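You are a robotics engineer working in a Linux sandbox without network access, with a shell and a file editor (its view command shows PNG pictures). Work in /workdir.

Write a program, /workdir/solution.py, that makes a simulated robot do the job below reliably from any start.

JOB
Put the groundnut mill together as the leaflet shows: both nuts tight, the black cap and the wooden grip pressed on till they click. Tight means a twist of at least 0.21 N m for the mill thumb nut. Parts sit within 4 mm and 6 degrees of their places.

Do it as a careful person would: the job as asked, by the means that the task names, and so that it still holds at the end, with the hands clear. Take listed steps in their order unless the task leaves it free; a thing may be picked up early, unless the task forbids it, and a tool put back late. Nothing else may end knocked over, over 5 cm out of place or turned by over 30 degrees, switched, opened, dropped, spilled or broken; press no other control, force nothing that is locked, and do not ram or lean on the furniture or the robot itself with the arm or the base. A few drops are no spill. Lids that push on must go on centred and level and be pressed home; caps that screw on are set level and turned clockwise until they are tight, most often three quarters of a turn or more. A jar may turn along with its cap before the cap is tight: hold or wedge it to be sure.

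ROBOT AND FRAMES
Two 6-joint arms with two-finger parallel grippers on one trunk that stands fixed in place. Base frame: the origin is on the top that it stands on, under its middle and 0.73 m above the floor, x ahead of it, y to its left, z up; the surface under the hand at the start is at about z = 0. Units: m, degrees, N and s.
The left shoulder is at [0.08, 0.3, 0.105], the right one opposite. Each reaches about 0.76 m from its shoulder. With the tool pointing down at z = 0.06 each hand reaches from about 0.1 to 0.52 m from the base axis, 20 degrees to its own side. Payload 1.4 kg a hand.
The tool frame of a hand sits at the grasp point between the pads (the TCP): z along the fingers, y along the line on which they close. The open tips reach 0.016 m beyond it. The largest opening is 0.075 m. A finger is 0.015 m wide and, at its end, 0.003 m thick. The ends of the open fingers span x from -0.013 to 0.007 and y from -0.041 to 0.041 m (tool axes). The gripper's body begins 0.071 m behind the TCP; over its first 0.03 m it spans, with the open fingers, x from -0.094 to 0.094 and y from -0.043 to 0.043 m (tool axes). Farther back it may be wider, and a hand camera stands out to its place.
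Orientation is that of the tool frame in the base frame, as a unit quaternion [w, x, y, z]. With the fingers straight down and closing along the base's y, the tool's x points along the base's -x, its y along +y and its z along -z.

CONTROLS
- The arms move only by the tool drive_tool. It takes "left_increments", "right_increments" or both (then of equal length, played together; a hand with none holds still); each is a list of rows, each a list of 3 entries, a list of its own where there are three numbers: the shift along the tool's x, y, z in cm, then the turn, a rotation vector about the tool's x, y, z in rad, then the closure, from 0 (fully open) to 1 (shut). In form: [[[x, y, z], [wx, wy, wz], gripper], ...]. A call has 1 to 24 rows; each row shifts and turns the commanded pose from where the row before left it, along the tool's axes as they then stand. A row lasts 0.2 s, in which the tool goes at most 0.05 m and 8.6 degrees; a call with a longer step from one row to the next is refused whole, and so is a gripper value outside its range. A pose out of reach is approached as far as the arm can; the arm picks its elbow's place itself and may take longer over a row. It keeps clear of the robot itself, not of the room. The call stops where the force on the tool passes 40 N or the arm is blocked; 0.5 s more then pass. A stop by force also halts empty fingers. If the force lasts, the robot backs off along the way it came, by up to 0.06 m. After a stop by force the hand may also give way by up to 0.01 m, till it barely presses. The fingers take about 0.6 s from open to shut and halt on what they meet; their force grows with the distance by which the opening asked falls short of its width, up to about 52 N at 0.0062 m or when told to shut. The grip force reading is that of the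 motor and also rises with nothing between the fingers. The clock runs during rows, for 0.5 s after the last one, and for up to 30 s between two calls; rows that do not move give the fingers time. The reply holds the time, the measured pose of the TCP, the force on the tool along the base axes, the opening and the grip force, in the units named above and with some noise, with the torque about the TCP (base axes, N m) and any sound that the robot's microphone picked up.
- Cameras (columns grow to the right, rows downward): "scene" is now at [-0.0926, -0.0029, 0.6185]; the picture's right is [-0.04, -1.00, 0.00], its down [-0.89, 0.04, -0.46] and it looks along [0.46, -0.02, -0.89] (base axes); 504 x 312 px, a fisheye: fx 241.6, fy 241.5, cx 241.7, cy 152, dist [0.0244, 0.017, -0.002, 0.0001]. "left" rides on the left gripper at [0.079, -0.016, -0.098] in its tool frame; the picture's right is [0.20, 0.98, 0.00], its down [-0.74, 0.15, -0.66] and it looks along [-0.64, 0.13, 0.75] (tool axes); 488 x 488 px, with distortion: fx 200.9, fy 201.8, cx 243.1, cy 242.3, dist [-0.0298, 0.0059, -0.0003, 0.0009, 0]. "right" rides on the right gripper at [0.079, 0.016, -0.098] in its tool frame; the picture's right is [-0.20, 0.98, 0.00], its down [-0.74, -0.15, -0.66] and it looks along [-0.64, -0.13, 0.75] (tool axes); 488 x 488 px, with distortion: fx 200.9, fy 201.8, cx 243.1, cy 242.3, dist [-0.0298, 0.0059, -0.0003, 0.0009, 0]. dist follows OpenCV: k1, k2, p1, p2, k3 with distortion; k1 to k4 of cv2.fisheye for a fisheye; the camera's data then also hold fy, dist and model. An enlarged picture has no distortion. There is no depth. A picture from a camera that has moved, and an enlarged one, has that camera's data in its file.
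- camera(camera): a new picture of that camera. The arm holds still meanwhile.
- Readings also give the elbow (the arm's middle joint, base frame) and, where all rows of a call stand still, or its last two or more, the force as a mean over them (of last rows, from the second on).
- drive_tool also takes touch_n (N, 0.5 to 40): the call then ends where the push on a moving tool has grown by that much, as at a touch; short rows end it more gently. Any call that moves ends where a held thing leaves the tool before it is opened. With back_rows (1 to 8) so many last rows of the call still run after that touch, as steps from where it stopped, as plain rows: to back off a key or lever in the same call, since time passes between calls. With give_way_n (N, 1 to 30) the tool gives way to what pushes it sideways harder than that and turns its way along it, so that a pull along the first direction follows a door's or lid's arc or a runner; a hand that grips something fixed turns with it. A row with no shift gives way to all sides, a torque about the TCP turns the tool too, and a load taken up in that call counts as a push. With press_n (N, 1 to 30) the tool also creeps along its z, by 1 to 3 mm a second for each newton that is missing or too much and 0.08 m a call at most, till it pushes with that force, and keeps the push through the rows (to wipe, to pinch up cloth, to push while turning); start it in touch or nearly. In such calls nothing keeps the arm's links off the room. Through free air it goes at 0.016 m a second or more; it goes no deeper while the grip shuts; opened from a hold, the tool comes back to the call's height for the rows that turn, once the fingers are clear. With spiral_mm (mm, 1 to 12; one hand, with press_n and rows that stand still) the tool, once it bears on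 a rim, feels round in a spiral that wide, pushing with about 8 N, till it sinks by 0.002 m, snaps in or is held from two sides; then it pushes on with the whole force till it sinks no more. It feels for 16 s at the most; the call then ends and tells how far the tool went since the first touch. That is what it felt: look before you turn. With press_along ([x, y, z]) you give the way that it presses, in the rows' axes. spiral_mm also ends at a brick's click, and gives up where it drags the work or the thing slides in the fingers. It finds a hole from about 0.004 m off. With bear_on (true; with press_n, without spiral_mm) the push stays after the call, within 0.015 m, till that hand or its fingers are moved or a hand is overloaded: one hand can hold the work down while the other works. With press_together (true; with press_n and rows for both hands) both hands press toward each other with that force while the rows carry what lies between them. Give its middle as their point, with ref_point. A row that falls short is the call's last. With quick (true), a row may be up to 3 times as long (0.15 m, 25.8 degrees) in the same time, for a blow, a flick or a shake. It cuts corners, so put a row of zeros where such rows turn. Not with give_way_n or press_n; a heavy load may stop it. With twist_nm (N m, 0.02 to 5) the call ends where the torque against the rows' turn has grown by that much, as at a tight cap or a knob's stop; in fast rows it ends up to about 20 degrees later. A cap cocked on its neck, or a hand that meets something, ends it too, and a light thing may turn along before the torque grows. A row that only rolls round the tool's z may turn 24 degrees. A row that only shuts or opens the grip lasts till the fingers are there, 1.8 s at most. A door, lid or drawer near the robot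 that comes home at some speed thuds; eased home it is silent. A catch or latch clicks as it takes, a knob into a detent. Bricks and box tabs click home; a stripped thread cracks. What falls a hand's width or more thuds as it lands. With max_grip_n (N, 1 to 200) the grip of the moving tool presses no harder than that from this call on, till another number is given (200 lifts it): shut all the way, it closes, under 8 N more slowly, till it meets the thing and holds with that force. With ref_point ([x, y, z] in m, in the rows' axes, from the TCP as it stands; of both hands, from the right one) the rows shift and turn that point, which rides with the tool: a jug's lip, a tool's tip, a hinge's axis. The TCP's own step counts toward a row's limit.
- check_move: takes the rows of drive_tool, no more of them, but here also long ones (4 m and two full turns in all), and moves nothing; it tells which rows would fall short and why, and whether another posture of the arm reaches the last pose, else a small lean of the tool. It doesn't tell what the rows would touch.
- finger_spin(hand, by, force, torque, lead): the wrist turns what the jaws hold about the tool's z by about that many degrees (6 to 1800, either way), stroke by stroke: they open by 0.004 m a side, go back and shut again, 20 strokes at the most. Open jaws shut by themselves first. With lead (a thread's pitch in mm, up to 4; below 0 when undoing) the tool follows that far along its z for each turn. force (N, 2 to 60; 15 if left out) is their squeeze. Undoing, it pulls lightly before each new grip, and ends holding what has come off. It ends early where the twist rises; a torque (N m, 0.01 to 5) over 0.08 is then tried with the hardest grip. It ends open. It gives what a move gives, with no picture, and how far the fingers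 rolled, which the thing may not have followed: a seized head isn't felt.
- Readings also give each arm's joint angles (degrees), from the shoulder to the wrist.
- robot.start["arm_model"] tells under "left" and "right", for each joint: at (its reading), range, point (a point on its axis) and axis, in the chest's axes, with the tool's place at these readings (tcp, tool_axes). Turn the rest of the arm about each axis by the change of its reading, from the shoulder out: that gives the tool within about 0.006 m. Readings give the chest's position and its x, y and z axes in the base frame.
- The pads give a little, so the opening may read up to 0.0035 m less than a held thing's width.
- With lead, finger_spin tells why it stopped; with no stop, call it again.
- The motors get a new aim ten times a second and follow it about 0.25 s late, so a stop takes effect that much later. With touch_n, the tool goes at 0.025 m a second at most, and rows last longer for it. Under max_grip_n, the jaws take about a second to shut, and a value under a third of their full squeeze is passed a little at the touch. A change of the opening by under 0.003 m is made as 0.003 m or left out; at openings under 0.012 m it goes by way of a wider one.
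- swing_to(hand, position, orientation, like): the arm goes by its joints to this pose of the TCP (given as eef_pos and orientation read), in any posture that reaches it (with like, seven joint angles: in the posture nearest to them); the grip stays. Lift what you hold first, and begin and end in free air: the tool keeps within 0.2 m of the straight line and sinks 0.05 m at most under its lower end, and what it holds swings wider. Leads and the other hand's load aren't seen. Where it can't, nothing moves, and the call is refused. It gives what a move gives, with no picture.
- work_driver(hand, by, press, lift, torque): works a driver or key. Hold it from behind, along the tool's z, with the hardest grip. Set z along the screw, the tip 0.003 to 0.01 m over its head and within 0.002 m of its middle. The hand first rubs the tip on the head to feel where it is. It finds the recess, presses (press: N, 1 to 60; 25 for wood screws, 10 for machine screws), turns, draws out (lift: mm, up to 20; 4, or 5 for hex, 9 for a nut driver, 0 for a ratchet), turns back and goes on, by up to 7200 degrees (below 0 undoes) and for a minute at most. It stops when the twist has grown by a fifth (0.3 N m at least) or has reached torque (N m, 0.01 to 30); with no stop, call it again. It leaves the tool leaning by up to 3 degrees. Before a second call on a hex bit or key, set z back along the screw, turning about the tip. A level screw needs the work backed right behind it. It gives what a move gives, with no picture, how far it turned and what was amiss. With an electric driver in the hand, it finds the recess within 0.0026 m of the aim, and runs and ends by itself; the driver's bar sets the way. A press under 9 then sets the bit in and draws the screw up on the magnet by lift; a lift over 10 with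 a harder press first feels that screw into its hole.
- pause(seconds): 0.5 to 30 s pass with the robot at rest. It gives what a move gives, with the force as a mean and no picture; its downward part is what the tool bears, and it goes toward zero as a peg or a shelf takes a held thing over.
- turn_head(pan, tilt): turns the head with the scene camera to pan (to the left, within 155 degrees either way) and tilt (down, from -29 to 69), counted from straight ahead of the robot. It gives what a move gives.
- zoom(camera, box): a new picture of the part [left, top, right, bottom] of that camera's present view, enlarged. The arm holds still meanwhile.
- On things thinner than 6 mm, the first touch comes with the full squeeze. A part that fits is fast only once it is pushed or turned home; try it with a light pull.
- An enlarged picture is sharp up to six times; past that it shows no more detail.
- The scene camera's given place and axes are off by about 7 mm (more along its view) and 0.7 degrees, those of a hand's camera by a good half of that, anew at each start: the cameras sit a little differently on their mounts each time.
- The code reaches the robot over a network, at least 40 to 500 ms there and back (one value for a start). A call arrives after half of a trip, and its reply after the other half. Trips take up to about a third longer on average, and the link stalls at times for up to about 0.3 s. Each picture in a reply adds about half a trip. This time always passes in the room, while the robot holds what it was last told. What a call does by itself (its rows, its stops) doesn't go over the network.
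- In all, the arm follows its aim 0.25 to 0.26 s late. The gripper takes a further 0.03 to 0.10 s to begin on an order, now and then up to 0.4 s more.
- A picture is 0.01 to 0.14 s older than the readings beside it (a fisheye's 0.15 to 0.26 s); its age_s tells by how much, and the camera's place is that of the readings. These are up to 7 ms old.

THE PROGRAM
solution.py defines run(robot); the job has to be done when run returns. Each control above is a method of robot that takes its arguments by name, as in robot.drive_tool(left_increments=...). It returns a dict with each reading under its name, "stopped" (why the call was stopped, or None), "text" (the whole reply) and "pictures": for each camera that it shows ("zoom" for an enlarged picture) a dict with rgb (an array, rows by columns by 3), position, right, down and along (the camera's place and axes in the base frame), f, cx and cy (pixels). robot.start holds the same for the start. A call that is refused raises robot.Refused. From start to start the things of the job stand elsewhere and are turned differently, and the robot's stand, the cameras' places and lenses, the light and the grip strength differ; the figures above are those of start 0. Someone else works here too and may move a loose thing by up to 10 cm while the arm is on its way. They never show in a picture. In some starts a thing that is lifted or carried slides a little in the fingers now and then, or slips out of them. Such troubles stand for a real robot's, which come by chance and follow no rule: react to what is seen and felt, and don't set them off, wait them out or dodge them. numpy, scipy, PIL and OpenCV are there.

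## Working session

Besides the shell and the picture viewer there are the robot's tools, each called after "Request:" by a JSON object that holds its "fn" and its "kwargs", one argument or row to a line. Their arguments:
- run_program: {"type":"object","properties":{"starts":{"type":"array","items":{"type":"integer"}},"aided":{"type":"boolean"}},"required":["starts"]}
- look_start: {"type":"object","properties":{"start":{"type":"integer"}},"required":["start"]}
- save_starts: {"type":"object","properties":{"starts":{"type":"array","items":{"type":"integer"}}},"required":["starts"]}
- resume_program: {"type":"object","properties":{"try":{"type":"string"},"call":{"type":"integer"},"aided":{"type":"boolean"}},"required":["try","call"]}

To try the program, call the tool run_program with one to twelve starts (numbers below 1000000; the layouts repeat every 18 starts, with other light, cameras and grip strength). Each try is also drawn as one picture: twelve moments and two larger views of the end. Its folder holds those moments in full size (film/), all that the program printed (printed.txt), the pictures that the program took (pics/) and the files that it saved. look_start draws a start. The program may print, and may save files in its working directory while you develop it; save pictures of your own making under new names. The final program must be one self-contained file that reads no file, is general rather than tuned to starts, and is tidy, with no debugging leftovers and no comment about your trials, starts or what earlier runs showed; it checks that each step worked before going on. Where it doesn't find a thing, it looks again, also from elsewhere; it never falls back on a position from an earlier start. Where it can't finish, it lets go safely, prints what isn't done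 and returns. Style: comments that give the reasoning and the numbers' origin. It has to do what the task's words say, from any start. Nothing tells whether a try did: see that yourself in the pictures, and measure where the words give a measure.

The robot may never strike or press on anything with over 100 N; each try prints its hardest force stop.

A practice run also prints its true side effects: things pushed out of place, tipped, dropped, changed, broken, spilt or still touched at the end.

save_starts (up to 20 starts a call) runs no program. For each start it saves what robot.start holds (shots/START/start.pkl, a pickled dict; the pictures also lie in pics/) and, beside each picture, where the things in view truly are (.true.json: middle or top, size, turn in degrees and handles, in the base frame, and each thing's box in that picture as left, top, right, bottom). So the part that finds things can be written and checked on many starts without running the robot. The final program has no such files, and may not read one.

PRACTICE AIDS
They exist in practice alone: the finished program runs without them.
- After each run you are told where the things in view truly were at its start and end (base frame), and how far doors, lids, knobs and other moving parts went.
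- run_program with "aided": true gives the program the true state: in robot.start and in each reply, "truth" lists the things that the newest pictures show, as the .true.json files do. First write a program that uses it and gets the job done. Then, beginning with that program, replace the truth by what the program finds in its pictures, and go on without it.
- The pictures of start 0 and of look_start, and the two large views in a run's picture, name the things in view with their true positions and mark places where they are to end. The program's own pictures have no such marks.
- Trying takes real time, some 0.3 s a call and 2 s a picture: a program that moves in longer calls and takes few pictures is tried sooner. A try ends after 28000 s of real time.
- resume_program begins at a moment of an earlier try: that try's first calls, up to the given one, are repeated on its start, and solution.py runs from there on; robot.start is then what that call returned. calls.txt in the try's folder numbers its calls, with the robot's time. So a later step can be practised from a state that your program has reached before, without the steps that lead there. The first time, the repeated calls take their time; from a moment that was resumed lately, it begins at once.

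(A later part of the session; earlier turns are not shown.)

```bash
cd /workdir/dev; cat p7_plan.py; cat plan_crank.py off.py
```

```text
# ----------------------------------------------------------------------------
# Free space, grasps and routes.
# ----------------------------------------------------------------------------
def hand_balls():
    """Balls (x, y, z, radius in tool axes) that cover a shut hand and its camera, and the
    way each goes as the hand opens. A finger is a wedge that widens away from the camera."""
    balls = []
    for z, xs, radius, out in ((13.5, (-2, 3.5), 2.5, 1.3), (7.5, (-9, -3, 3), 3.2, 2.2), (0, (-15, -6, 3.5), 4.5, 3),
                               (-11, (-24, -11, 2), 6.5, 4.5), (-24, (-35, -18, -1), 9, 7.5),
                               (-40, (-54, -29, -3), 12, 10.5), (-59, (-82, -56, -30, -4), 14, 12.5)):
        balls += [(x, side * out, z, radius) for x in xs for side in (-1, 1)]
    sides = [np.sign(ball[1]) for ball in balls]
    balls += [(x, y, -84, 16) for x in (-82, -57, -32, -7) for y in (-28, 0, 28)]
    balls += [(-68, 0, -105, 30), (-40, 0, -125, 33), (-44, 0, -162, 36), (12, 0, -119, 12), (42, 0, -116, 16),
              (84, -16, -111, 22), (84, 16, -111, 22)]
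    return np.array(balls) * MM, np.pad(sides, (0, len(balls) - len(sides))) / 2


HAND, OPENS = hand_balls()


def hand_centres(T, gap):
    """Where the hand's balls are, for rows of tool poses."""
    return (HAND[:, :3] @ T[:, :3, :3].transpose(0, 2, 1) + T[:, None, :3, 3]
            + OPENS[:, None] * (T[:, :3, 1] * np.reshape(gap, (-1, 1)))[:, None])


def arm_balls(linkage, q):
    """Centres of balls of radius LINK that cover the arm from shoulder to wrist."""
    shoulder, elbow, wrist, cross = np.moveaxis(linkage.skeleton(q), -2, 0)
    flat = unit((cross - linkage.base) * [1, 1, 0])
    motor = cross + 0.045 * np.cross(unit(cross - wrist), np.cross(UP, flat))
    return np.stack([shoulder + s * (elbow - shoulder) for s in (0.2, 0.4, 0.6, 0.8)]
                    + [elbow + s * (wrist - elbow) for s in (0, 0.2, 0.4, 0.6, 0.8, 1)] + [cross, motor], -2)


LINK = 0.042


def robot_rods(linkage, q):
    """Rods (end, end, radius) round the trunk, both arms' feet and one arm at rest. The robot
    keeps a hand, as it is read to stand, out of them. Their sizes are fitted to
    where check_move stops a hand; the metal itself is some 12 mm slimmer."""
    shoulder, elbow, wrist, cross = linkage.skeleton(q)
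    x, y = linkage.base[:2]
    rods = [((0, 0, 0), (0, 0, 0.04), 55), ((-0.01, 0, 0), (-0.01, 0, 0.65), 35), (shoulder, shoulder, 52),
            (shoulder, elbow, 42), (elbow, wrist, 42), (cross, linkage.tool(q)[:3, 3], 110)]
    rods += [((x, side - 0.07, 0.039), (x, side + 0.07, 0.039), 44) for side in (y, -y)]
    return [(np.array(a), np.array(b), radius * MM) for a, b, radius in rods]


def from_line(points, a, b):
    """The distances from points to the stretch from a to b."""
    along, off = unit(b - a), points - a
    return np.linalg.norm(off - np.clip(off @ along, 0, length(b - a))[..., None] * along, axis=-1)


class Space:
    """What is in the way: the table, points on the things on it, the wall on its left and the robot."""

    def __init__(self, points, wall, rods, daring):
        self.tree, self.wall, self.rods, self.daring = cKDTree(points), wall, rods, daring

    def from_robot(self, centres, radii):
        """The least distance from each row of balls to the robot's rods, as a column."""
        middles, least = centres.mean(1), np.full(len(centres), 0.08)
        size = np.max(np.linalg.norm(centres[0] - middles[0], axis=1) + radii) + 0.02
        for a, b, radius in self.rods:
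            near = from_line(middles, a, b) < size + radius + least
            least[near] = np.minimum(least[near], (from_line(centres[near], a, b) - radii).min(1) - radius)
        return least[:, None]

    def room(self, centres, radii):
        gap = self.tree.query(centres, distance_upper_bound=float(np.max(radii)) + 0.04)[0]
        return np.minimum(np.minimum(gap, self.wall - centres[..., 1]) - radii, 0.04)

    def clearance(self, arm, q, gap, load=None):
        """The least distance from arm, hand and load (points in tool axes) to anything,
        for each row of joints. The fingertips may come five times as near to the table."""
        T = arm.tools(q)
        links = arm_balls(arm.linkage, q + arm.offsets) + arm.drift
        centres, small = hand_centres(T, gap), HAND[:, 3] < 0.01
        least = [self.room(centres[:, small], HAND[small, 3]), self.room(centres[:, ~small], HAND[~small, 3]),
                 self.room(links, LINK), (centres[..., 2] - HAND[:, 3]) * np.where(HAND[:, 2] > -0.02, 5, 1)]
        # The readings' error shifts with the posture, so room from the robot's guard counts half.
        least += [self.from_robot(hand_centres(arm.linkage.tool(q), gap), HAND[:, 3]) / 2 + 2 * MM,
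                  self.from_robot(centres, HAND[:, 3] - 0.012), self.from_robot(links[:, 4:], LINK)]
        # The hand against its own upper arm and base; check_move stops the camera 90 and 118 mm from them.
        own = np.concatenate([links[:, :4], np.tile(arm.linkage.base + arm.drift + UP * [[-0.03], [0.02]], (len(q), 1, 1))], 1)
        apart = np.linalg.norm(centres[:, [0, 1, -10, -8, -2, -1], None] - own[:, None], axis=3)
        least += [apart[:, :4].min(2) - LINK - 0.035, apart[:, 4:, :4].min(2) - 0.083, apart[:, 4:, 4:].min(2) - 0.11]
        if load is not None:
            points = load @ T[:, :3, :3].transpose(0, 2, 1) + T[:, None, :3, 3]
            least += [self.room(points, 0.002), points[..., 2], self.from_robot(points, -0.01),
                      np.linalg.norm(points[:, :, None] - own[:, None], axis=3).min(2) - LINK - 0.01]
        return np.min([each.min(1) for each in least], 0)

    def merit(self, arm, tools, gaps):
        """How good tool poses are, from 0 (only just possible) to 1 (ample room and reach).
        There is one gap of the fingers for all, or one for each entry of the first axis."""
        q = arm.joints(tools.reshape(-1, 4, 4))
        gaps = np.repeat(gaps, len(q) // np.size(gaps))
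        merit = np.minimum((arm.linkage.slack(q) - 3 * DEG) / (10 * DEG), 1)
        able = merit > -self.daring
        if able.any():
            merit[able] = np.minimum(merit[able], (self.clearance(arm, q[able], gaps[able]) - 3 * MM) / (9 * MM))
        return merit.reshape(tools.shape[:-2]) + self.daring

    def route(self, arm, goal, gap, load=None):
        """Joint angles that lead from where the arm is to `goal` through free air, over a
        net of way points. In a tight spot the margin shrinks and the net grows denser."""
        ends = np.array([arm.q, goal])
        if self.clearance(arm, ends[1:], gap, load)[0] < 0:
            raise Trouble(f"there is no room for the {arm.side} arm where it is to go")
        raised = arm.joints(lifted(arm.tools(ends), [0.025, 0.05, 0.09, 0.15])).reshape(-1, 6)
        back = arm.joints([T @ pose((0, 0, -d)) for T in arm.tools(ends) for d in (0.04, 0.08)])
        net = arm.joints(spread_out(arm, (0.2, 0.29, 0.38, 0.47), ((0.1, 15), (0.18, 25), (0.27, 42), (0.36, 70))))
        scatter = np.random.default_rng(0).normal(0, np.array([6, 6, 8, 12, 15, 20]) * DEG, (80, 1, 6))
        for margin, more in ((0.022, 0), (0.012, 0), (0.012, 80), (0.005, 80)):
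            nodes = np.vstack([raised, back, net, (ends + scatter[:more]).reshape(-1, 6)])
            nodes = nodes[arm.linkage.slack(nodes) > 3 * DEG]
            nodes = np.vstack([ends, nodes[self.clearance(arm, nodes, gap, load) > min(margin, 0.008)]])
            chain = self.shortest_way(arm, nodes, gap, load, margin)
            if chain:
                return nodes[chain]
        raise Trouble(f"there is no free way for the {arm.side} arm")

    def shortest_way(self, arm, nodes, gap, load, margin):
        """The nodes that lead from the first to the second, or None. Legs are checked only as needed."""
        places, tight = arm.tools(nodes)[:, :3, 3], self.clearance(arm, nodes[:2], gap, load)
        far = np.linalg.norm(places[:, None] - places, axis=2) + 0.1 * np.linalg.norm(nodes[:, None] - nodes, axis=2)
        cost, checked = far + 0.03, set()
        for _ in range(500):
            total, before = dijkstra(cost, indices=0, return_predecessors=True)
            if not np.isfinite(total[1]):
                break
            chain = [1]
            while chain[0]:
                chain.insert(0, before[chain[0]])
            legs = [leg for leg in zip(chain, chain[1:]) if leg not in checked]
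            if not legs:
                return chain
            for i, j in legs:
                checked.add((i, j))
                q = np.linspace(nodes[i], nodes[j], int(far[i, j] / 0.012) + 2)
                # Close to a tight start or goal the margin may be as small as it is there.
                away = np.linalg.norm(arm.tools(q)[:, None, :3, 3] - places[:2], axis=2)
                needed = np.minimum(np.min(tight - 0.002 + 0.15 * away, 1), margin)
                if np.any(self.clearance(arm, q, gap, load) < needed):
                    cost[i, j] = cost[j, i] = np.inf
        return None


def spread_out(arm, radii, levels, turns=(0,)):
    """Tool poses all over an arm's share of the table. Levels are (height, tilt);
    `turns` head the hand aside from straight out."""
    azimuths = -np.sign(arm.linkage.base[1]) * np.arange(-30, 91, 15) * DEG
    return np.array([pose([*(arm.linkage.base[:2] + r * np.array([np.cos(a), np.sin(a)])), z],
                          hand_axes(a + aside * DEG, tilt * DEG))
                     for a in azimuths for r in radii for z, tilt in levels for aside in turns])


class Grasp:
    """A way to hold a part: the tool's pose in the part's frame and the width
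    between the pads (given in mm and degrees). `slant` leans the whole hand about its
    heading, for a sloping wall. `cost`, and a tilt other than the `best`, count against it."""

    def __init__(self, point, heading, tilt, width, floor=0.0, depth=None, slant=0.0, spare=18, cost=0.0, best=25):
        lean = turn(slant * DEG * np.array([np.cos(heading * DEG), np.sin(heading * DEG), 0]))
        axes = lean @ hand_axes(heading * DEG, tilt * DEG)
        if depth is None:
            # The pads take the point as deep between them as leaves the tips 3 mm over the floor.
            free = point[2] - floor - 3 - 6 * abs(axes[2, 0])
            depth = np.clip(16 - free / max(-axes[2, 2], 0.1), 3, 13)
        self.tool = self.start = pose((np.array(point) - axes @ [1, 0, depth]) * MM, axes)
        self.point, self.width, self.up = np.array(point) * MM, width * MM, lean @ UP
        self.gap = min(self.width + spare * MM, WIDEST)
        self.cost = cost + abs(abs(tilt) - best) / 200

    def as_held(self, T):
        """This grasp with the part at T in the hand."""
        grasp = copy.copy(self)
        grasp.tool = grasp.start = inverse(T)
        return grasp

    def askew(self, degrees=(0, 0, 0), aside=0):
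        """This grasp begun turned (about the part's axes) or some millimetres aside, for where
        the hand cannot get at the part squarely. The closing pads bring the part into line."""
        grasp = copy.copy(self)
        grasp.start = turned_about(self.tool, np.array(degrees) * DEG, self.point) @ pose((0, aside * MM, 0))
        grasp.gap = min(self.gap + 0.2 * MM * length(degrees), WIDEST)
        grasp.cost += length(degrees) / 100 + abs(aside) / 25
        return grasp

    def wide_open(self):
        grasp = copy.copy(self)
        grasp.gap, grasp.cost = WIDEST, self.cost + 0.02
        return grasp


def grasps_for(part):
    """The ways to take a part. Wide open, the fingers get 12 mm farther round the trunk's foot."""
    grasps = holds_on(part)
    return grasps + [grasp.wide_open() for grasp in grasps if length(part.middle[:2]) < 0.12]


def holds_on(part):
    """The ways to hold a part. One that has toppled may also be taken from its side or from below."""
    name, tilts = part.name, (-15, 0, 12, 22, 28, 34, 39, 43)
    steep = [50, 58, 66, 78, 90, 102, 114, 126, 133, 140, 160, -70, -90, -110, -126, -133, -140, -160] * bool(part.toppled)
    if name in ("lower burr", "upper burr"):
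        return ([Grasp((0, 0, 9), 0, t, 56).askew(aside=aside) for t in tilts for aside in (0, -5, 5)]
                + [Grasp((0, 0, 8), 0, t, 56, depth=10) for t in steep])
    if name == "bowl":
        return [Grasp((0, 0, 18), 0, t, 37.8, floor=5.3) for t in tilts]
    if name == "spindle":
        return [Grasp((0, 0, z), 0, t, 10, depth=13.5 + part.toppled, cost=(z - 125) / 150)
                for z in (125, 145) for t in (22, 28, 34, 39, 45, 55, *steep[1:])]
    if name == "hopper":
        # Across the wall, clear of the ears. The pads settle midway between the cone's slope and the upright rim.
        return [Grasp((48.5 * np.cos(a * DEG), 48.5 * np.sin(a * DEG), 40), a + 90 * s, t, 9, depth=5,
                      slant=17 * s, spare=24)
                for a in range(30, 151, 12) for s in (-1, 1) for t in (*tilts, *steep[:3])]
    if name == "bridge":
        # Across the middle ring the fingers can turn 24 degrees before they meet the bar.
        # Held by its far half, its near end would hide everything from the camera.
        return ([Grasp((-28, 0, 8), 0, t, 13.6, cost=0.15) for t in tilts]
                + [Grasp((0, 0, 8), h, t, 24, cost=0.01 * (24 - abs(h)))
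                   for h in (-24, -16, 16, 24) for t in (*tilts, 48, 54, 59)])
    if name == "crank":
        grasps = [Grasp((x, 0, 7), h, t, 13.6).askew((0, 0, a))
                  for x in (30, 55) for h in (0, 180) for t in (*tilts, 48, 54) for a in (0, -14, 14, -28, 28)]
        if part.toppled:  # held by its pin, tilting the hand rights it; by its bar it can at least be moved
            side = np.sign(part.T[2, 1])
            grasps += [Grasp((PIN, 0, 31), 90 * s * side, -s * t, 8, depth=11, best=90) for s in (-1, 1) for t in range(62, 135, 9)]
            grasps += [Grasp((x, 0, 5.6), h, t, 10, depth=11, slant=(h - 90) * side).askew((0, a, 0))
                       for x in (30, 55) for h in (0, 180) for t in (0, 20, 34, 43, 52) for a in (0, -14, 14, -28, 28)]
        return grasps
    if name == "grip":  # the less the hand is tilted at the pin, the more of the mill its camera sees
        return [Grasp((0, 0, 20), 0, s * t, 24, depth=9 + abs(t - 90) / 20, best=58).askew((a, 0, 0))
                for s in (-1, 1) for t in range(50, 131, 8) for a in (0, -18, 18, -32, 32)]
    height, width = {"worm": (22, 24.2), "nut": (13, 29.2), "collar": (19, 22), "cap": (11, 22)}[name]
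    upturned = 10.5 if name == "nut" else height
    return ([Grasp((0, 0, height), 0, t, width) for t in tilts]
            + [Grasp((0, 0, height), 0, t, width, depth=10) for t in steep if abs(t) < 130]
            + [Grasp((0, 0, upturned), 0, t, width, depth=12) for t in steep if abs(t) > 130])


def alike(kind, T):
    """The poses in which a part at T looks the same."""
    period = kind.period or 10 * DEG
    return np.array([T @ upright((0, 0, 0), a) for a in np.arange(0, 2 * np.pi - 1e-6, period)])


def lifted(poses, heights):
    out = np.repeat(poses[..., None, :, :], len(heights), -3)
    out[..., 2, 3] += heights
    return out
exec(open('/workdir/dev/plan17.py').read().split("def job(n)")[0])
CASES=[('crank',1),('crank',2)]
def job(n):
    J0=make(n); rng=np.random.default_rng(n); res=[]
    for name,r in CASES:
        J=copy.copy(J0); J.loose=[copy.copy(p) for p in J0.loose]; J.fitted=[]; J.arms=[copy.copy(a) for a in J0.arms]
        step=[s.name for s in SEATS].index(name)
        for seat in SEATS[:step]:
            p=J.named(seat.name)[0]; J.loose.remove(p); p.T=J.stand@seat.place; J.fitted.append(p)
        part=J.named(name)[0]; things=cKDTree(np.vstack([carry(J.stand,STAND_SKIN),J.clutter]+[carry(p.T,p.kind.skin) for p in J.loose if p is not part]))
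        for _ in range(500):
            T=upright([*(part.middle[:2]+rng.normal(0,0.025,2)),0],rng.uniform(0,6.3))@shifted(rests_of(name)[r],-carry(rests_of(name)[r],part.kind.middle)*[1,1,0])
            P=carry(T,part.kind.skin)
            if things.query(P)[0].min()>0.004 and P[:,0].min()>0.13 and P[:,1].max()<J.left_edge and P[:,1].min()>-0.3: break
        part.T=T; out=[]; t0=time.process_time(); k=0
        try:
            while len(J.fitted)==step and k<5:
                m=J.choose_move(part,step); do(J,part,m,out); k+=1
            s='%d'%k+('!' if any('!!' in o for o in out) else '')
        except Trouble as e: s='FAIL%d@%s'%(k,np.round(part.middle[:2]*100).astype(int))
        res.append('%s(%.0fs) %s |'%(s,time.process_time()-t0,out[:-1]))
    _print(n,' '.join(res),flush=True)
mp.Pool(2).map(job,[int(a) for a in sys.argv[1:]] or ALL,1)
import pickle,sys,os
os.environ['OMP_NUM_THREADS']='1'
os.chdir('/tmp')
src=open('/workdir/solution.py').read()
exec(src[:src.rindex('def run(robot)')])
sys.path.insert(0,'/workdir/dev'); from mont import mont
def log(*a): pass
fit=_fit; locate=_locate
```

```bash
cd /workdir/dev; cat p5_find.py p3_models.py; cat t118.py; cat harness.py main_dev.py
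```

```text
# ----------------------------------------------------------------------------
# Finding things on the table by colour, outline and edges.
# ----------------------------------------------------------------------------
def stitched(tiles, focal=850.0):
    """One picture from enlarged pictures that a camera took without moving."""
    ends = [(np.array([[0, 0], t["rgb"].shape[1::-1]]) - [t["cx"], t["cy"]]) / t["f"] for t in tiles]
    low, high = np.min(ends, (0, 1)), np.max(ends, (0, 1))
    size = tuple(int(n) for n in (high - low) * focal)
    total, weight = 0, 1e-6
    for tile in tiles:
        k = focal / tile["f"]
        warp = np.c_[np.eye(2) * k, -low * focal - k * np.array([tile["cx"], tile["cy"]])]
        ramps = [np.minimum(np.arange(n) + 1, n - np.arange(n)) for n in tile["rgb"].shape[:2]]
        share = cv2.warpAffine(np.minimum.outer(*ramps).astype(np.float32) ** 2, warp, size)[..., None]
        total += share * cv2.warpAffine(tile["rgb"], warp, size, borderMode=cv2.BORDER_REPLICATE)
        weight += share
    return dict(tiles[0], rgb=(total / weight).astype(np.uint8), f=focal, cx=-low[0] * focal, cy=-low[1] * focal)


class Colours:
    """Sorts a view's pixels by their colour against the green table's, which
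    cancels the camera's cast and the light. warm is log(red / green), cool is
    log(blue / green) and bright is log(green), each less the table's."""

    def __init__(self, view):
        log = cv2.GaussianBlur(view.log, (0, 0), 0.7)
        r, g, b = log.transpose(2, 0, 1)
        green = (g - r > 0.07) & (2 * g - r - b > 0.08) & (g > 3.6)
        r, g, b = (log - (np.median(log[green], 0) if green.any() else 0)).transpose(2, 0, 1)
        self.warm, self.cool, self.bright = r - g, b - g, g
        self.blank = view.rgb.max(2) == 0
        # Measured (warm, cool): table within 0.06 of nought, greys (0.17, 0.1 to 0.2),
        # wood (0.42, -0.1 to -0.25), brass (0.38, -0.67), red paint (0.9, 0.1).
        red = self.warm > 0.6
        gold = ~red & (self.cool < -0.38) & (self.warm > 0.12)
        wood = ~red & ~gold & (self.warm > 0.29) & (self.cool < 0.03)
        # Black gloss mirrors the table's green, but darker than any shadow.
        self.table = ~gold & (0.7 * self.warm + 0.3 * self.cool < 0.085) & (self.bright > -0.8)
        grey = ~(red | gold | wood | self.table | self.blank)
        self.masks = {"red": red, "gold": gold, "wood": wood,
                      "light": grey & (self.bright > -0.65), "dark": grey & (self.bright < -0.15)}


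def silhouette(view, scene, grown=0):
    """The pixels that the scene's solids cover, widened by `grown` pixels."""
    mask = np.zeros((view.height, view.width), np.uint8)
    for solids, T in scene:
        for solid in solids:
            points = carry(T, solid.hull())
            if np.max((points - view.eye[:3, 3]) @ view.eye[:3, 2]) > 0.01:
                cv2.fillConvexPoly(mask, cv2.convexHull(np.round(view.project(points)).astype(np.int32)), 1)
    return cv2.dilate(mask, np.ones((2 * grown + 1,) * 2, np.uint8)) > 0


def outline_match(view, image, kind, poses, fine=True):
    """For each pose, the image's mean within the part's outline less that just
    outside it. For an image that is 1 on the part's colour, a true pose gives about 1."""
    def seen(points, poses):
        return view.project(points @ poses[:, :3, :3].transpose(0, 2, 1) + poses[:, None, :3, 3])

    scores = view.pick(image, seen(kind.patch if fine else kind.core, poses), 0.5).mean(1)
    likely = scores > (0 if fine else 0.55)
    angles = np.linspace(0, 2 * np.pi, 33 if fine else 13)[1:]
    ways = np.c_[np.cos(angles), np.sin(angles)]
    corners = seen(kind.corners, poses[likely])
    rim = np.take_along_axis(corners, np.argmax(corners @ ways.T, 1)[..., None], 1)
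    rim = np.concatenate([rim, (rim + np.roll(rim, 1, 1)) / 2], 1)
    ways = np.vstack([ways, unit(ways + np.roll(ways, 1, 0))])
    scale = view.focal[0] / np.linalg.norm(poses[likely, :3, 3] - view.eye[:3, 3], axis=1)
    scores[likely] -= view.pick(image, rim + ways * scale[:, None, None] * (2 if fine else 5) * MM, 0.5).mean(1)
    return np.where(likely, scores, 0)


def grid(low, high, step):
    x, y = np.meshgrid(*[np.arange(a, b + step / 2, step) for a, b in zip(low[:2], high[:2])])
    return np.c_[x.ravel(), y.ravel(), 0 * x.ravel()]


def search(view, colours, kind, rest, low, high, known, count=1):
    """Looks for a part that rests on the table in the pose `rest`, at any turn,
    with its middle between the corners low and high. `known` is the scene of
    things already placed. Returns (score, pose) for the likely spots, best first."""
    image = colours.masks[kind.colour].astype(np.float32)
    image[silhouette(view, known, 1) | colours.blank] = 0.5
    middle = carry(rest, kind.middle)
    period = kind.period if rest[2, 2] ** 2 > 0.9 else 2 * np.pi
    yaws = np.arange(0, period + 1e-6, min(7 * MM / kind.size, 15 * DEG))
    spots = grid(low, high, np.clip(kind.size / 10, 3 * MM, 7 * MM)) + middle[2] * UP
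    # Only spots near a rim of the right colour can hold the part.
    span = int(kind.size * view.focal[0] / length(spots.mean(0) - view.eye[:3, 3])) | 1
    share = view.pick(cv2.blur((image > 0.7).astype(np.float32), (span, span)), view.project(spots), 0)
    spots = spots[(share > 0.04) & (view.pick(cv2.dilate(colours.table.astype(np.uint8), np.ones((3 * span,) * 2)),
                                             view.project(spots), 0) > 0)]
    if len(spots) == 0:
        return []
    poses = np.tile([upright((0, 0, 0), yaw) @ shifted(rest, -middle) for yaw in yaws], (len(spots), 1, 1, 1))
    poses[..., :3, 3] += spots[:, None]
    scores = np.stack([outline_match(view, image, kind, poses[:, j], False) for j in range(len(yaws))], 1)
    found = []
    while len(found) < 14 and scores.max() > 0.25 and sum(f[0] > 1.35 for f in found) < count:
        i, j = np.unravel_index(np.argmax(scores), scores.shape)
        # Trying the other quarter turns too tells the ends and sides of a nearly even part apart.
        quarters = range(int(round((yaws[-1] - yaws[0]) / (np.pi / 2))) or 1)
        starts = [turned_about(poses[i, j], n * np.pi / 2 * UP, spots[i]) for n in quarters]
        found.append(max((judged(view, colours, image, kind, T, known) for T in starts), key=lambda f: f[0]))
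        scores[np.linalg.norm(spots - spots[i], axis=1) < kind.size + 8 * MM] = 0
    return sorted(found, key=lambda f: -f[0])


def judged(view, colours, image, kind, T, known):
    """Fits the part's edges from T. The score adds outline and edges, each up to
    1, and takes off for a grey of the wrong shade."""
    for step in (3 * MM, 2 * MM, 1 * MM):
        turns = (0, -0.7, 0.7) if kind.period or abs(T[2, 2]) < 0.9 else (0,)
        near = np.array([shifted(turned_about(T, UP * n * step / kind.size, carry(T, kind.middle)), by)
                         for by in grid([-step] * 2, [step] * 2, step) for n in turns])
        scores = outline_match(view, image, kind, near)
        T = near[np.argmax(scores)]
    if scores.max() < 0.3:
        return float(scores.max()), T
    spread = ([3 * MM, 3 * MM, 0.3 * MM], [0.2 * DEG, 0.2 * DEG, 5 * DEG])
    T, support = max((fit([view], kind.solids, T, known, spread, reach=reach * MM) for reach in (1.5, 4)),
                     key=lambda f: f[1])
    if kind.bore:
        # The bore is what tells a burr from the cooker's discs of the same size.
        support = (support + edge_strengths(view, kind.bore, T, known).mean()) / 2
    score = outline_match(view, image, kind, T[None])[0] + support
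    if kind.shade is not None:
        pixels = view.project(carry(T, kind.patch))
        pixels = pixels[view.pick(image, pixels, 0) > 0.7]
        if len(pixels):
            cool, bright = (np.percentile(view.pick(i, pixels, 0), 60) for i in (colours.cool, colours.bright))
            score -= max(abs(cool - kind.shade[0]) - 0.03, 0) * 6 + max(abs(bright - kind.shade[1]) - 0.25, 0) * 2
    return float(score), T


# ----------------------------------------------------------------------------
# The mill's parts (mm), measured in enlarged pictures. Each stands on z = 0.
# ----------------------------------------------------------------------------
POST, PIN = 72, 94  # how far the posts and the crank's pin are from the spindle

STAND = [box(-99.5, 99.5, -64.8, 64.8, 3.5, 20.6, "wood"),
         prism(rounded(89.8, 51.3, 18.2), 20.6, 30, "red", posts=False),
         Lathe([(14.8, 30), (14.8, 60.5, 0), (13.8, 61.5), (6.9, 61.5), (5.3, 60.4), (5.3, 30, 0)], colour="red")]
for end in (-POST, POST):
    STAND += [Lathe([(9.3, 30), (7.7, 38, 0), (7.7, 120.2), (0, 120.2)], (end, 0), "red"),
              Lathe([(4.5, 120.2), (4.5, 152.5, 0), (3.95, 152.6, 0), (3.95, 177, 0), (3, 178), (0, 178)], (end, 0))]

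HOLDER = [box(-40, 40, -35, 35, 0, 45, "wood")]

MODELS = {
    "bowl": [Lathe([(50.9, 0), (56.1, 33, 0), (56.4, 34), (52.8, 34), (48.3, 3.6), (18.5, 3.6), (18.5, 22.3),
                    (16.4, 22.3), (16.4, 0)], colour="light")],
    "spindle": [Lathe([(3.5, 0, 0), (5, 1.5), (5, 160), (0, 160)]),
                Lathe([(3.5, 176, 0), (3.5, 184.3, 0), (2, 187), (0, 187)]), prism(hexagon(8.5), 160, 174.2),
                Block(np.c_[hexagon(8.5), [174.2] * 6], np.c_[hexagon(6.6), [176] * 6])],
    "lower burr": [Lathe([(27.9, 0), (27.9, 15), (5.5, 15), (5.5, 0)], colour="dark")],
    "upper burr": [Lathe([(5.5, 0), (27.9, 0), (27.9, 15), (13, 15), (13, 19), (11, 21), (5.5, 21), (5.5, 0, 0)],
                         colour="light")],
    "worm": [Lathe([(7.3, 0), (9.5, 0), (9.5, 34), (5.6, 34), (5.6, 1.7), (7.3, 0, 0)], colour="light"),
             Lathe([(9.5, 3, 0), (12.1, 5, 0), (12.1, 27, 0), (9.5, 30, 0)], colour="light", outline=False)],
    "hopper": [Lathe([(23.5, 0), (52.9, 34.1), (52.9, 46), (49.3, 46), (49.3, 34.2), (21, 0)], colour="red")],
    "bridge": [box(-62, -10, -7.1, 7.1, 0.6, 13.3, "light"), box(10, 62, -7.1, 7.1, 0.6, 13.3, "light")],
    "nut": [Lathe([(5.3, 0), (8.7, 0), (8.7, 6, 0), (14.7, 6), (14.7, 18.2, 0), (14, 19), (4, 19), (4, 1.3),
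                   (5.3, 0, 0)], colour="gold")],
    "collar": [Lathe([(6.8, 0), (11, 0), (11, 30), (6.8, 30), (5.4, 28.6), (5.4, 1.4), (6.8, 0, 0)], colour="light")],
    "crank": [Lathe([(12.3, 0), (12.3, 14.3), (4.6, 14.3), (4.6, 0, 0)], colour="red"),
              box(11, 83, -6.8, 6.8, 0.7, 10.6, "red"),
              Lathe([(0, 0), (12, 0), (12, 14.5), (0, 14.5)], (PIN, 0), "red"),
              Lathe([(4, 14.5), (4, 38.3, 0), (2.3, 41), (0, 41)], (PIN, 0))],
    "cap": [Lathe([(5.2, 0), (11, 0), (11, 16), (6.5, 19.7, 0), (0, 20), (0, 12), (4, 12, 0), (4, 1.3), (5.2, 0, 0)],
                  colour="dark")],
    "grip": [Lathe([(0, 0), (11.2, 0, 0), (12, 1), (12, 28, 0), (14.4, 42, 0), (12.2, 54.3, 0), (8, 56, 0),
                    (0, 56)], colour="wood")],
}
for end in (-1, 1):
    MODELS["hopper"] += [Lathe([(5.2, 26), (11, 26), (11, 52), (5.2, 52), (5.2, 26.1, 0)], (end * POST, 0), "red"),
                         box(*sorted([end * 51, end * 62]), -5.4, 5.4, 35, 46, "red")]
for x, bore in ((-POST, 5.3), (0, 5.9), (POST, 5.3)):
    MODELS["bridge"].append(Lathe([(12, 0), (12, 14), (bore, 14), (bore, 0)], (x, 0), "light"))


def hand_solids(opening):
    """What of its own hand the hand camera sees, a little oversize (tool axes)."""
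    solids = [box(-94, 13, -52, 52, -101, -62)]
    for s in (-1, 1):
        def section(x0, x1, thick, z):
            y = s * (opening / MM / 2 - 0.6)
            return [(x0, y, z), (x1, y, z), (x1, y + s * thick, z), (x0, y + s * min(thick, 9), z)]
        knuckle = section(-18, 8.5, 7, -5)
        solids += [Block(section(-2, 8, 4, 17), knuckle), Block(knuckle, section(-62, 11, 28, -62))]
    return solids


class Kind:
    """A sort of part. period is the turn about its axis after which it looks the
    same (0 for a round part); shade is a grey's (cool, bright), see Colours. A part
    with a `waist` looks nearly the same when turned end for end about that height."""

    def __init__(self, name, solids, colour, period=0.0, shade=None, bore=None, waist=None):
        self.name, self.solids, self.colour = name, solids, colour
        self.period, self.shade = period, shade
        self.reversal = None if waist is None else pose((0, 0, 2 * waist * MM), np.diag([1, -1, -1]))
        self.bore = bore and [Lathe([bore, (bore[0], bore[1] - 1, 0)])]
        hull = hull_of(solids)
        self.middle = (hull.min(0) + hull.max(0)) / 2
        self.size = float(np.max(hull.max(0) - self.middle))
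        self.skin = skin_of(solids, 4 * MM)
        # Points of the main colour: a few well within the part, many on its skin, and its corners.
        painted = [s for s in solids if s.colour == colour] or solids
        skins = [(skin_of([s], self.size / 3), s.hull().mean(0)) for s in painted]
        self.core = np.vstack([skin + 3 * MM * unit(middle - skin) for skin, middle in skins])
        self.patch = skin_of(painted, self.size / 8)
        self.corners = hull_of(painted)[ConvexHull(hull_of(painted)).vertices]


KINDS = {k.name: k for k in [
    Kind("plate", STAND[1:3], "red", np.pi), Kind("holder", HOLDER, "wood", np.pi),
    Kind("bowl", MODELS["bowl"], "light", shade=(0.11, 0.0)),
    Kind("spindle", MODELS["spindle"], "light"),
    Kind("lower burr", MODELS["lower burr"], "dark", shade=(0.2, -0.5), bore=(5.5, 15)),
    Kind("upper burr", MODELS["upper burr"], "light", shade=(0.19, 0.05), bore=(5.5, 21)),
    Kind("worm", MODELS["worm"], "light", shade=(0.17, -0.1), waist=17),
    Kind("hopper", MODELS["hopper"], "red", np.pi),
    Kind("bridge", MODELS["bridge"], "light", np.pi, shade=(0.19, 0.05)),
    Kind("nut", MODELS["nut"], "gold"),
    Kind("collar", MODELS["collar"], "light", shade=(0.09, 0.2)),
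    Kind("crank", MODELS["crank"], "red", 2 * np.pi),
    Kind("cap", MODELS["cap"], "dark", shade=(0.19, -0.75), waist=8),
    Kind("grip", MODELS["grip"], "wood")]}
exec(open('/workdir/dev/off.py').read())
import glob, multiprocessing as mp
cv2.setNumThreads(1)
def recs(d):
    f=open(d+'/views.pkl','rb')
    while True:
        try: yield pickle.load(f)
        except Exception: return
def mk(r):
    v=View(dict(rgb=cv2.imdecode(r['png'],1),f=r['focal'][0],cx=r['centre'][0],cy=r['centre'][1],right=[1,0,0],down=[0,1,0],along=[0,0,1],position=[0,0,0]),r['eye'])
    others=[(KINDS[s].solids if s in KINDS else STAND if s=='stand' else hand_solids(s),X) for s,X in r['others']]
    return v,others
def job(d):
    out=[]; seen=set(); rng=np.random.default_rng(0)
    for r in recs(d):
        if r['who']!='see_hold' or r['name'] not in sys.argv[1].split(',') or r['n'] in seen: continue
        seen.add(r['n']); v,others=mk(r); S=KINDS[r['name']].solids; T=r['T']
        pivot=carry(inverse(r['P']),[0.001,0,0.005])
        spread=(np.array([1.5,0.7,1.5])*MM,np.array([2,3,2])*DEG)
        s0=fit([v],S,T,others,spread,r['P'],0.3*MM,pivot)[1]
        fits=[fit([v],S,shifted(turned_about(T,rng.normal(0,2.5,3)*DEG,carry(T,pivot)),rng.normal(0,1,3)*MM),others,(3*MM,5*DEG),r['P'],2.5*MM,pivot) for k in range(6)]
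        B,s1=max(fits,key=lambda f:f[1])
        pts=SEATS[[s.name for s in SEATS].index(r['name'])].gates[-1][1]
        out.append('%d:%.2f%s'%(r['n'],s0,'>%.2f(%.0fmm)'%(s1,np.linalg.norm(carry(B,pts)-carry(T,pts),axis=1).max()*1000) if s1>s0+0.04 else ''))
    _print(d[-12:],' '.join(out),flush=True)
if __name__=='__main__':
    mp.Pool(2).map(job,[d for d in sorted(glob.glob('/workdir/runs/05[013]_*')) if os.path.exists(d+'/views.pkl')],1)


# ======================= development harness (not in the final file)
import pickle, time, os, sys, traceback
np.set_printoptions(linewidth=200, suppress=True, precision=2)
LOG = open('log.txt', 'w')
def log(*a):
    print(f'[{Count.n}]', *a, file=LOG, flush=True)
class Count:
    n = 0
    last = -1
    arm = None
    truth = []
NAMES = {'bowl': 'paste bowl', 'spindle': 'mill spindle', 'worm': 'feed worm', 'hopper': 'mill hopper', 'bridge': 'bridge bar', 'collar': 'spacer collar', 'crank': 'mill crank', 'nut': 'mill thumb nut', 'cap': 'spindle cap', 'grip': 'crank grip', 'lower burr': 'lower burr', 'upper burr': 'upper burr'}
def true(name):
    return ' '.join(f"{[round(c * 1000) for c in t['centre']]} yaw {t['yaw']:.0f} tilt {t['tilt']}" for t in Count.truth if t['name'] == NAMES[name])
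class Spy:
    def __init__(s, r): s.r = r; s.start = r.start; s.Refused = r.Refused
    def __getattr__(s, k):
        f = getattr(s.r, k)
        def g(**kw):
            out = f(**kw); Count.n += 1
            if out.get('truth'):
                tr = out['truth']; Count.truth = tr['things'] if isinstance(tr, dict) else tr
            if k == 'zoom' and 'heard' in out['text']: log('   zoom heard', out['text'].partition('heard:')[2].partition('\n')[0])
            if k == 'drive_tool':
                h = 'left' if 'left_increments' in kw else 'right'
                extra = [l for l in out['text'].split('\n') if not l.startswith(('stops so far', 'left_', 'right_', 'time_s', 'chest', 'head pan', 'left joints', 'right joints'))]
                log('   drive', h[0], len(kw[h + '_increments']), {a: b for a, b in kw.items() if 'incr' not in a} or '', np.array(out[h + '_eef_pos']) * 1000,
                    'F', np.round(out[h + '_wrist_force']).astype(int), 'M', np.array(out[h + '_wrist_torque']), 'o %.1f' % (out[h + '_opening'] * 1000), 'g %.0f' % out[h + '_grip_force'], (out['stopped'] or '').split(';')[0][15:], ' '.join(extra).split('stopped in row')[0][:200])
            return out
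        return g
def overlay(view, scene, others=()):
    im = view.rgb.copy()
    for i, (s, T) in enumerate(scene):
        p, a = visible_edges(view, s, T, [x for j, x in enumerate(scene) if j != i] + list(others), 7)
        for u in (view.project(p) if len(p) else []): cv2.circle(im, tuple(np.round(u * 16).astype(int)), 12, (0, 255, 0), -1, cv2.LINE_AA, 4)
    return im
DUMP = open('views.pkl', 'wb')
def report(who, view, solids, T, sup, P, others, pivot):
    m = hull_of(solids).mean(0) if pivot is None else pivot
    name = next((k for k, v in KINDS.items() if v.solids is solids), 'stand' if solids[0] is STAND[0] else 'peg')
    log('   ', who, name, 'sup %.2f' % sup, 'd', (carry(T, m) - carry(P, m)) * 1000, 'r', turn_of(T @ inverse(P)) / DEG)
    cv2.imwrite(f'f{Count.n:04d}_{who}_{name.replace(" ", "")}.jpg', overlay(view, [(solids, T)], others)[..., ::-1])
    nm = lambda s: next((k for k, v in KINDS.items() if v.solids is s), None) or ('stand' if s[0] is STAND[0] else 'spindle' if len(s) < 3 else (abs(s[1].top[0, 1]) + 0.0006) * 2)
    pickle.dump(dict(n=Count.n, who=who, name=name, png=cv2.imencode('.png', view.rgb)[1], focal=view.focal, centre=view.centre, eye=view.eye, T=T, sup=sup, P=P, arm=Count.arm,
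                     others=[(nm(s), X) for s, X in others], truth=Count.truth), DUMP); DUMP.flush()
def caller():
    who = sys._getframe(2)
    while who.f_code.co_name.startswith('<'): who = who.f_back
    return who.f_code.co_name
_fit = fit
def fit(views, solids, T, others=(), spread=(5 * MM, 3 * DEG), prior=None, reach=4 * MM, pivot=None):
    out = _fit(views, solids, T, others, spread, prior, reach, pivot)
    if caller() not in ('judged', 'find_stand', 'locate', 'get_bearings', 'rise_of', 'see_hexagon'):
        report(caller(), views[0], solids, out[0], out[1], T if prior is None else prior, others, pivot)
    return out
_locate = locate
def locate(view, solids, T, others, spread, reach, pivot=None, wide=False):
    out = _locate(view, solids, T, others, spread, reach, pivot, wide)
    report(caller(), view, solids, out[0], out[1], T, others, pivot); return out
_travel = Table.travel
def travel(s, arm, goal, gap=None):
    t = time.time(); _travel(s, arm, goal, gap); log('travel', arm.side, 'q', np.round(arm.q / DEG), 't %.1f' % (time.time() - t))
Table.travel = travel
def wrap_method(cls, name, after):
    f = getattr(cls, name)
    def g(s, *a, **k):
        out = f(s, *a, **k); after(s, out, *a); return out
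    setattr(cls, name, g)
def _obs(s, T, *a):
    p = s.hold.part
    log('  OBS', p.name, (T[:3, 3] - s.stand[:3, 3]) * 1000, 'lean', T[:2, 2] / DEG, 'yaw %.1f' % (yaw_of(T) / DEG), 'TRUE', true(p.name))
wrap_method(Fitter, 'observe', _obs)
_take = Fitter.take_hold
def take(s, part, m):
    T = m.source @ m.grasp.start; Z = m.target @ m.grasp.tool
    f = lambda T: 'head %.0f tilt %.0f' % (np.arctan2(-T[0, 1], T[1, 1]) / DEG, np.arccos(-T[2, 2]) / DEG)
    log('=== TAKE', part.name, m.arm.side, 'merit %.2f' % m.merit, 'at', part.middle * 1000, f(T), '->', f(Z), 'pt', m.grasp.point * 1000, 'twist %.0f' % (m.twist / DEG), 'skew %.0f' % (length(turn_of(inverse(m.grasp.start) @ m.grasp.tool)) / DEG), 'SEAT' if m.seat else m.target[:2, 3] * 1000); return _take(s, part, m)
Fitter.take_hold = take
wrap_method(Fitter, 'see_peg', lambda s, d, *a: log('  PEG', d * 1000, 'TRUE', true('spindle')))
wrap_method(Fitter, 'lower', lambda s, ok, goal, *a: log('  LOWERED', ok, '%.1f' % ((s.hold.pose - goal)[2, 3] / MM)))
def _rise(s, r, arm, part, *a):
    if r is None: return log('  RISE', part.name, 'ABSENT', 'TRUE', true(part.name))
    log('  RISE', part.name, '%.1f' % (r / MM), 'sup %.2f' % edge_strengths(Count.view, part.kind.solids, shifted(part.T, r * UP), s.scene(part) + [arm.hand()]).mean(), 'TRUE', true(part.name))
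    cv2.imwrite(f'f{Count.n:04d}_inspect.jpg', overlay(Count.view, [(part.kind.solids, shifted(part.T, r * UP))], s.scene(part))[..., ::-1])
wrap_method(Fitter, 'rise_of', _rise)
wrap_method(Assembler, 'see_handle', lambda s, T, arm: log('  HANDLE', (inverse(arm.tool) @ T @ [PIN * MM, 0, 0.0356, 1])[:3] / MM, turn_of(inverse(s.stand @ SEATS[CRANK].place) @ T) / DEG, true('crank')))
wrap_method(Assembler, 'see_hexagon', lambda s, o: log('  HEX %.0f' % (yaw_of(s.fitted[1].T) / DEG), true('spindle')))
wrap_method(Assembler, 'widest_swivel', lambda s, o, n: log('SWIVEL', o[0].side, len(o[1]) * 7, '%.0f' % (np.arccos(-o[1][0, 2, 2]) / DEG)))
wrap_method(Assembler, 'best_fork', lambda s, o, *a: log('FORK', o[0].side, len(o[1]), 'astray %.0f' % (s.astray / DEG), 'head %.0f tilt %.0f' % (np.arctan2(-o[1][0][0, 1], o[1][0][1, 1]) / DEG, np.arccos(-o[1][0][2, 2]) / DEG)))
wrap_method(Arm, 'learn', lambda s, o, *a: log('   learn', s.side, s.offsets / DEG, s.drift * 1000, turn_of(s.bias) / DEG))
def _surv(s, o):
    log('SURVEY', s.stand[:2, 3] * 1000, [(p.name, np.round(p.middle[:2] * 1000).astype(int).tolist()) for p in s.loose])
    log('TRUTH', [(t['name'], [round(c * 1000) for c in t['centre']], t['tilt']) for t in Count.truth])
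wrap_method(Table, 'survey', _surv)
def _head(s, v, *a):
    pickle.dump(dict(rgb=v.rgb, focal=v.focal, centre=v.centre, eye=v.eye, truth=Count.truth), open(f'head{Count.n:04d}.pkl', 'wb'))
wrap_method(Table, 'head_view', _head); wrap_method(Table, 'second_eye', _head)
wrap_method(Table, 'centre_frame', lambda s, o: log('CENTRED', s.stand[:2, 3] * 1000, [a.drift * 1000 for a in s.arms]))
_print = print
def print(*a, **k):
    if 'file' not in k and a and str(a[0]).startswith('Mishap'):
        log('TROUBLE', *a[1:], '' if isinstance(a[1], (Trouble, Mistaken)) else traceback.format_exc()); return _print(Count.n, str(a[1])[:60], end='; ')
    _print(*a, **k)
_look = Arm.look
def look(s, *a):
    Count.view = _look(s, *a); Count.arm = (s.side, s.q.copy(), s.linkage.tool(s.q), s.mount, s.opening); return Count.view
Arm.look = look
wrap_method(Arm, 'send', lambda s, o, *a: log('   sag', (s.aim - s.q) / DEG, 'q', s.q / DEG))
def pack(job):
    P = lambda p: p and (p.name, p.T)
    arms = [{k: v for k, v in a.__dict__.items() if k not in ('robot', 'linkage', 'reply', 'lens')} for a in job.arms]
    d = {k: v for k, v in job.__dict__.items() if k not in ('robot', 'arms', 'loose', 'fitted', 'hold', 'head', 'move', 'mishaps', 'lost')}
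    lens = lambda v: {k: x for k, x in v.__dict__.items() if k not in ('rgb', 'log')}
    return dict(d=d, arms=arms, links=[a.linkage.__dict__ for a in job.arms], lenses=[lens(a.lens) for a in job.arms], loose=[P(p) for p in job.loose], fitted=[P(p) for p in job.fitted], head=lens(job.head), n=Count.n)
def unpack(S, robot, cls):
    def make(c, d):
        o = c.__new__(c); o.__dict__.update(d); return o
    job = make(cls, S['d']); job.robot = robot; job.hold = None; job.sounds = []
    job.arms = [make(Arm, dict(a, robot=robot, sounds=job.sounds, linkage=make(Linkage, k), lens=make(View, l))) for a, k, l in zip(S['arms'], S['links'], S['lenses'])]
    job.loose = [Part(*p) for p in S['loose']]; job.fitted = [Part(*p) for p in S['fitted']]
    job.head = make(View, S['head'])
    job.mishaps = []
    for k, v in dict(lost=[], blind=0, daring=0.0, fixtures=cKDTree(job.clutter)).items(): job.__dict__.setdefault(k, v)
    job.sounds += ["snap"] * (len(job.fitted) > CAP)
    for a in job.arms:
        if not hasattr(a, 'offsets'):
            a.offsets = np.zeros(6); a.sightings = []; a.bias, a.drift = a.at_mill; a.at_mill = None
    Count.n = S['n']; return job
def save(job, tag):
    pickle.dump(pack(job), open(f'state_{tag}.pkl', 'wb')); log('#### saved', tag, 'cpu %.0f' % time.process_time())
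def resume(robot, path, cls):
    return unpack(pickle.load(open(path, 'rb')), robot, cls)
wrap_method(Assembler, 'do_step', lambda s, o, step: save(s, step + 1))
_run = run
def run(robot):
    _run(Spy(robot))
```

```bash
cd /workdir/dev; ls ../runs | grep 055; cat lg; grep -n "TROUBLE\|DROPPED\|=== TAKE\|SURVEY" ../runs/055_start129/log.txt 2>/dev/null | cut -c1-260 | tail -30
```

```text
055_start120
055_start121
055_start122
055_start123
055_start124
055_start125
055_start126
055_start127
055_start128
055_start129
055_start130
055_start131
#!/bin/bash
# lg RUN [from] [to] [grep -v pattern]
d=$(ls -d /workdir/runs/$1* | head -1)
awk -F'[][]' -v a=${2:-0} -v b=${3:-99999} '$2+0>=a && $2+0<=b' $d/log.txt | grep -Ev "${4:-  drive|get_bearings|see_hold|travel|   sag}" | sed 's/  */ /g' | cut -c1-${W:-170}
2439:[944] DROPPED crank [545, 46, 12] yaw 72 tilt 91
2440:[944] TROUBLE the crank has slipped out of the fingers 
2448:[954] SURVEY [408.04 115.49] [('holder', [492, -83]), ('grip', [493, -202]), ('cap', [418, -199])]
2542:[1001] TROUBLE the crank does not show 
2548:[1010] SURVEY [408.04 115.49] [('holder', [492, -83]), ('grip', [493, -202]), ('cap', [418, -199])]
2642:[1057] TROUBLE the crank does not show 
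2648:[1066] SURVEY [408.04 115.49] [('holder', [492, -83]), ('grip', [493, -202]), ('cap', [418, -199])]
2669:[1076] === TAKE crank left merit 0.44 at [540.25  50.64  20.57] head -80 tilt 39 -> head -72 tilt 39 pt [30.  0.  7.] twist 0 skew 28 SEAT
2843:[1126] TROUBLE the left hand has caught on something 
2927:[1150] TROUBLE the left hand has caught on something 
2947:[1159] === TAKE crank left merit 0.81 at [260.  -10.   20.5] head -108 tilt 39 -> head -72 tilt 39 pt [55.  0.  7.] twist 0 skew 0 SEAT
2958:[1162] TROUBLE the crank is not where it was 
2964:[1171] SURVEY [408.04 115.49] [('holder', [492, -83]), ('grip', [493, -202]), ('cap', [418, -199])]
3025:[1202] === TAKE crank right merit 0.68 at [259.18 -24.28  20.48] head 65 tilt 28 -> head 60 tilt 28 pt [30.  0.  7.] twist 0 skew 0 [223.43 120.57]
3041:[1207] TROUBLE the crank is not where it was 
3047:[1216] SURVEY [408.04 115.49] [('holder', [492, -83]), ('grip', [493, -202]), ('cap', [418, -199])]
3132:[1260] TROUBLE the crank does not show 
3138:[1269] SURVEY [408.04 115.49] [('holder', [492, -83]), ('grip', [493, -202]), ('cap', [418, -199])]
3215:[1308] TROUBLE the crank does not show 
3221:[1317] SURVEY [408.04 115.49] [('holder', [492, -83]), ('grip', [493, -202]), ('cap', [418, -199])]
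3308:[1360] TROUBLE the crank does not show 
3314:[1369] SURVEY [408.04 115.49] [('holder', [492, -83]), ('grip', [493, -202]), ('cap', [418, -199])]
3396:[1410] TROUBLE the crank does not show 
3402:[1419] SURVEY [408.04 115.49] [('holder', [492, -83]), ('grip', [493, -202]), ('cap', [418, -199])]
3496:[1466] TROUBLE the crank does not show 
3506:[1476] SURVEY [408.04 115.49] [('holder', [492, -83]), ('grip', [493, -202]), ('cap', [418, -199])]
3605:[1525] TROUBLE the crank does not show 
3611:[1534] SURVEY [408.04 115.49] [('holder', [492, -83]), ('grip', [493, -202]), ('cap', [418, -199])]
3622:[1539] === TAKE crank right merit 0.20 at [261.73 -23.17  20.48] head 51 tilt 43 -> head 48 tilt 43 pt [55.  0.  7.] twist 0 skew 14 SEAT
3637:[1543] TROUBLE the crank is not where it was 
```

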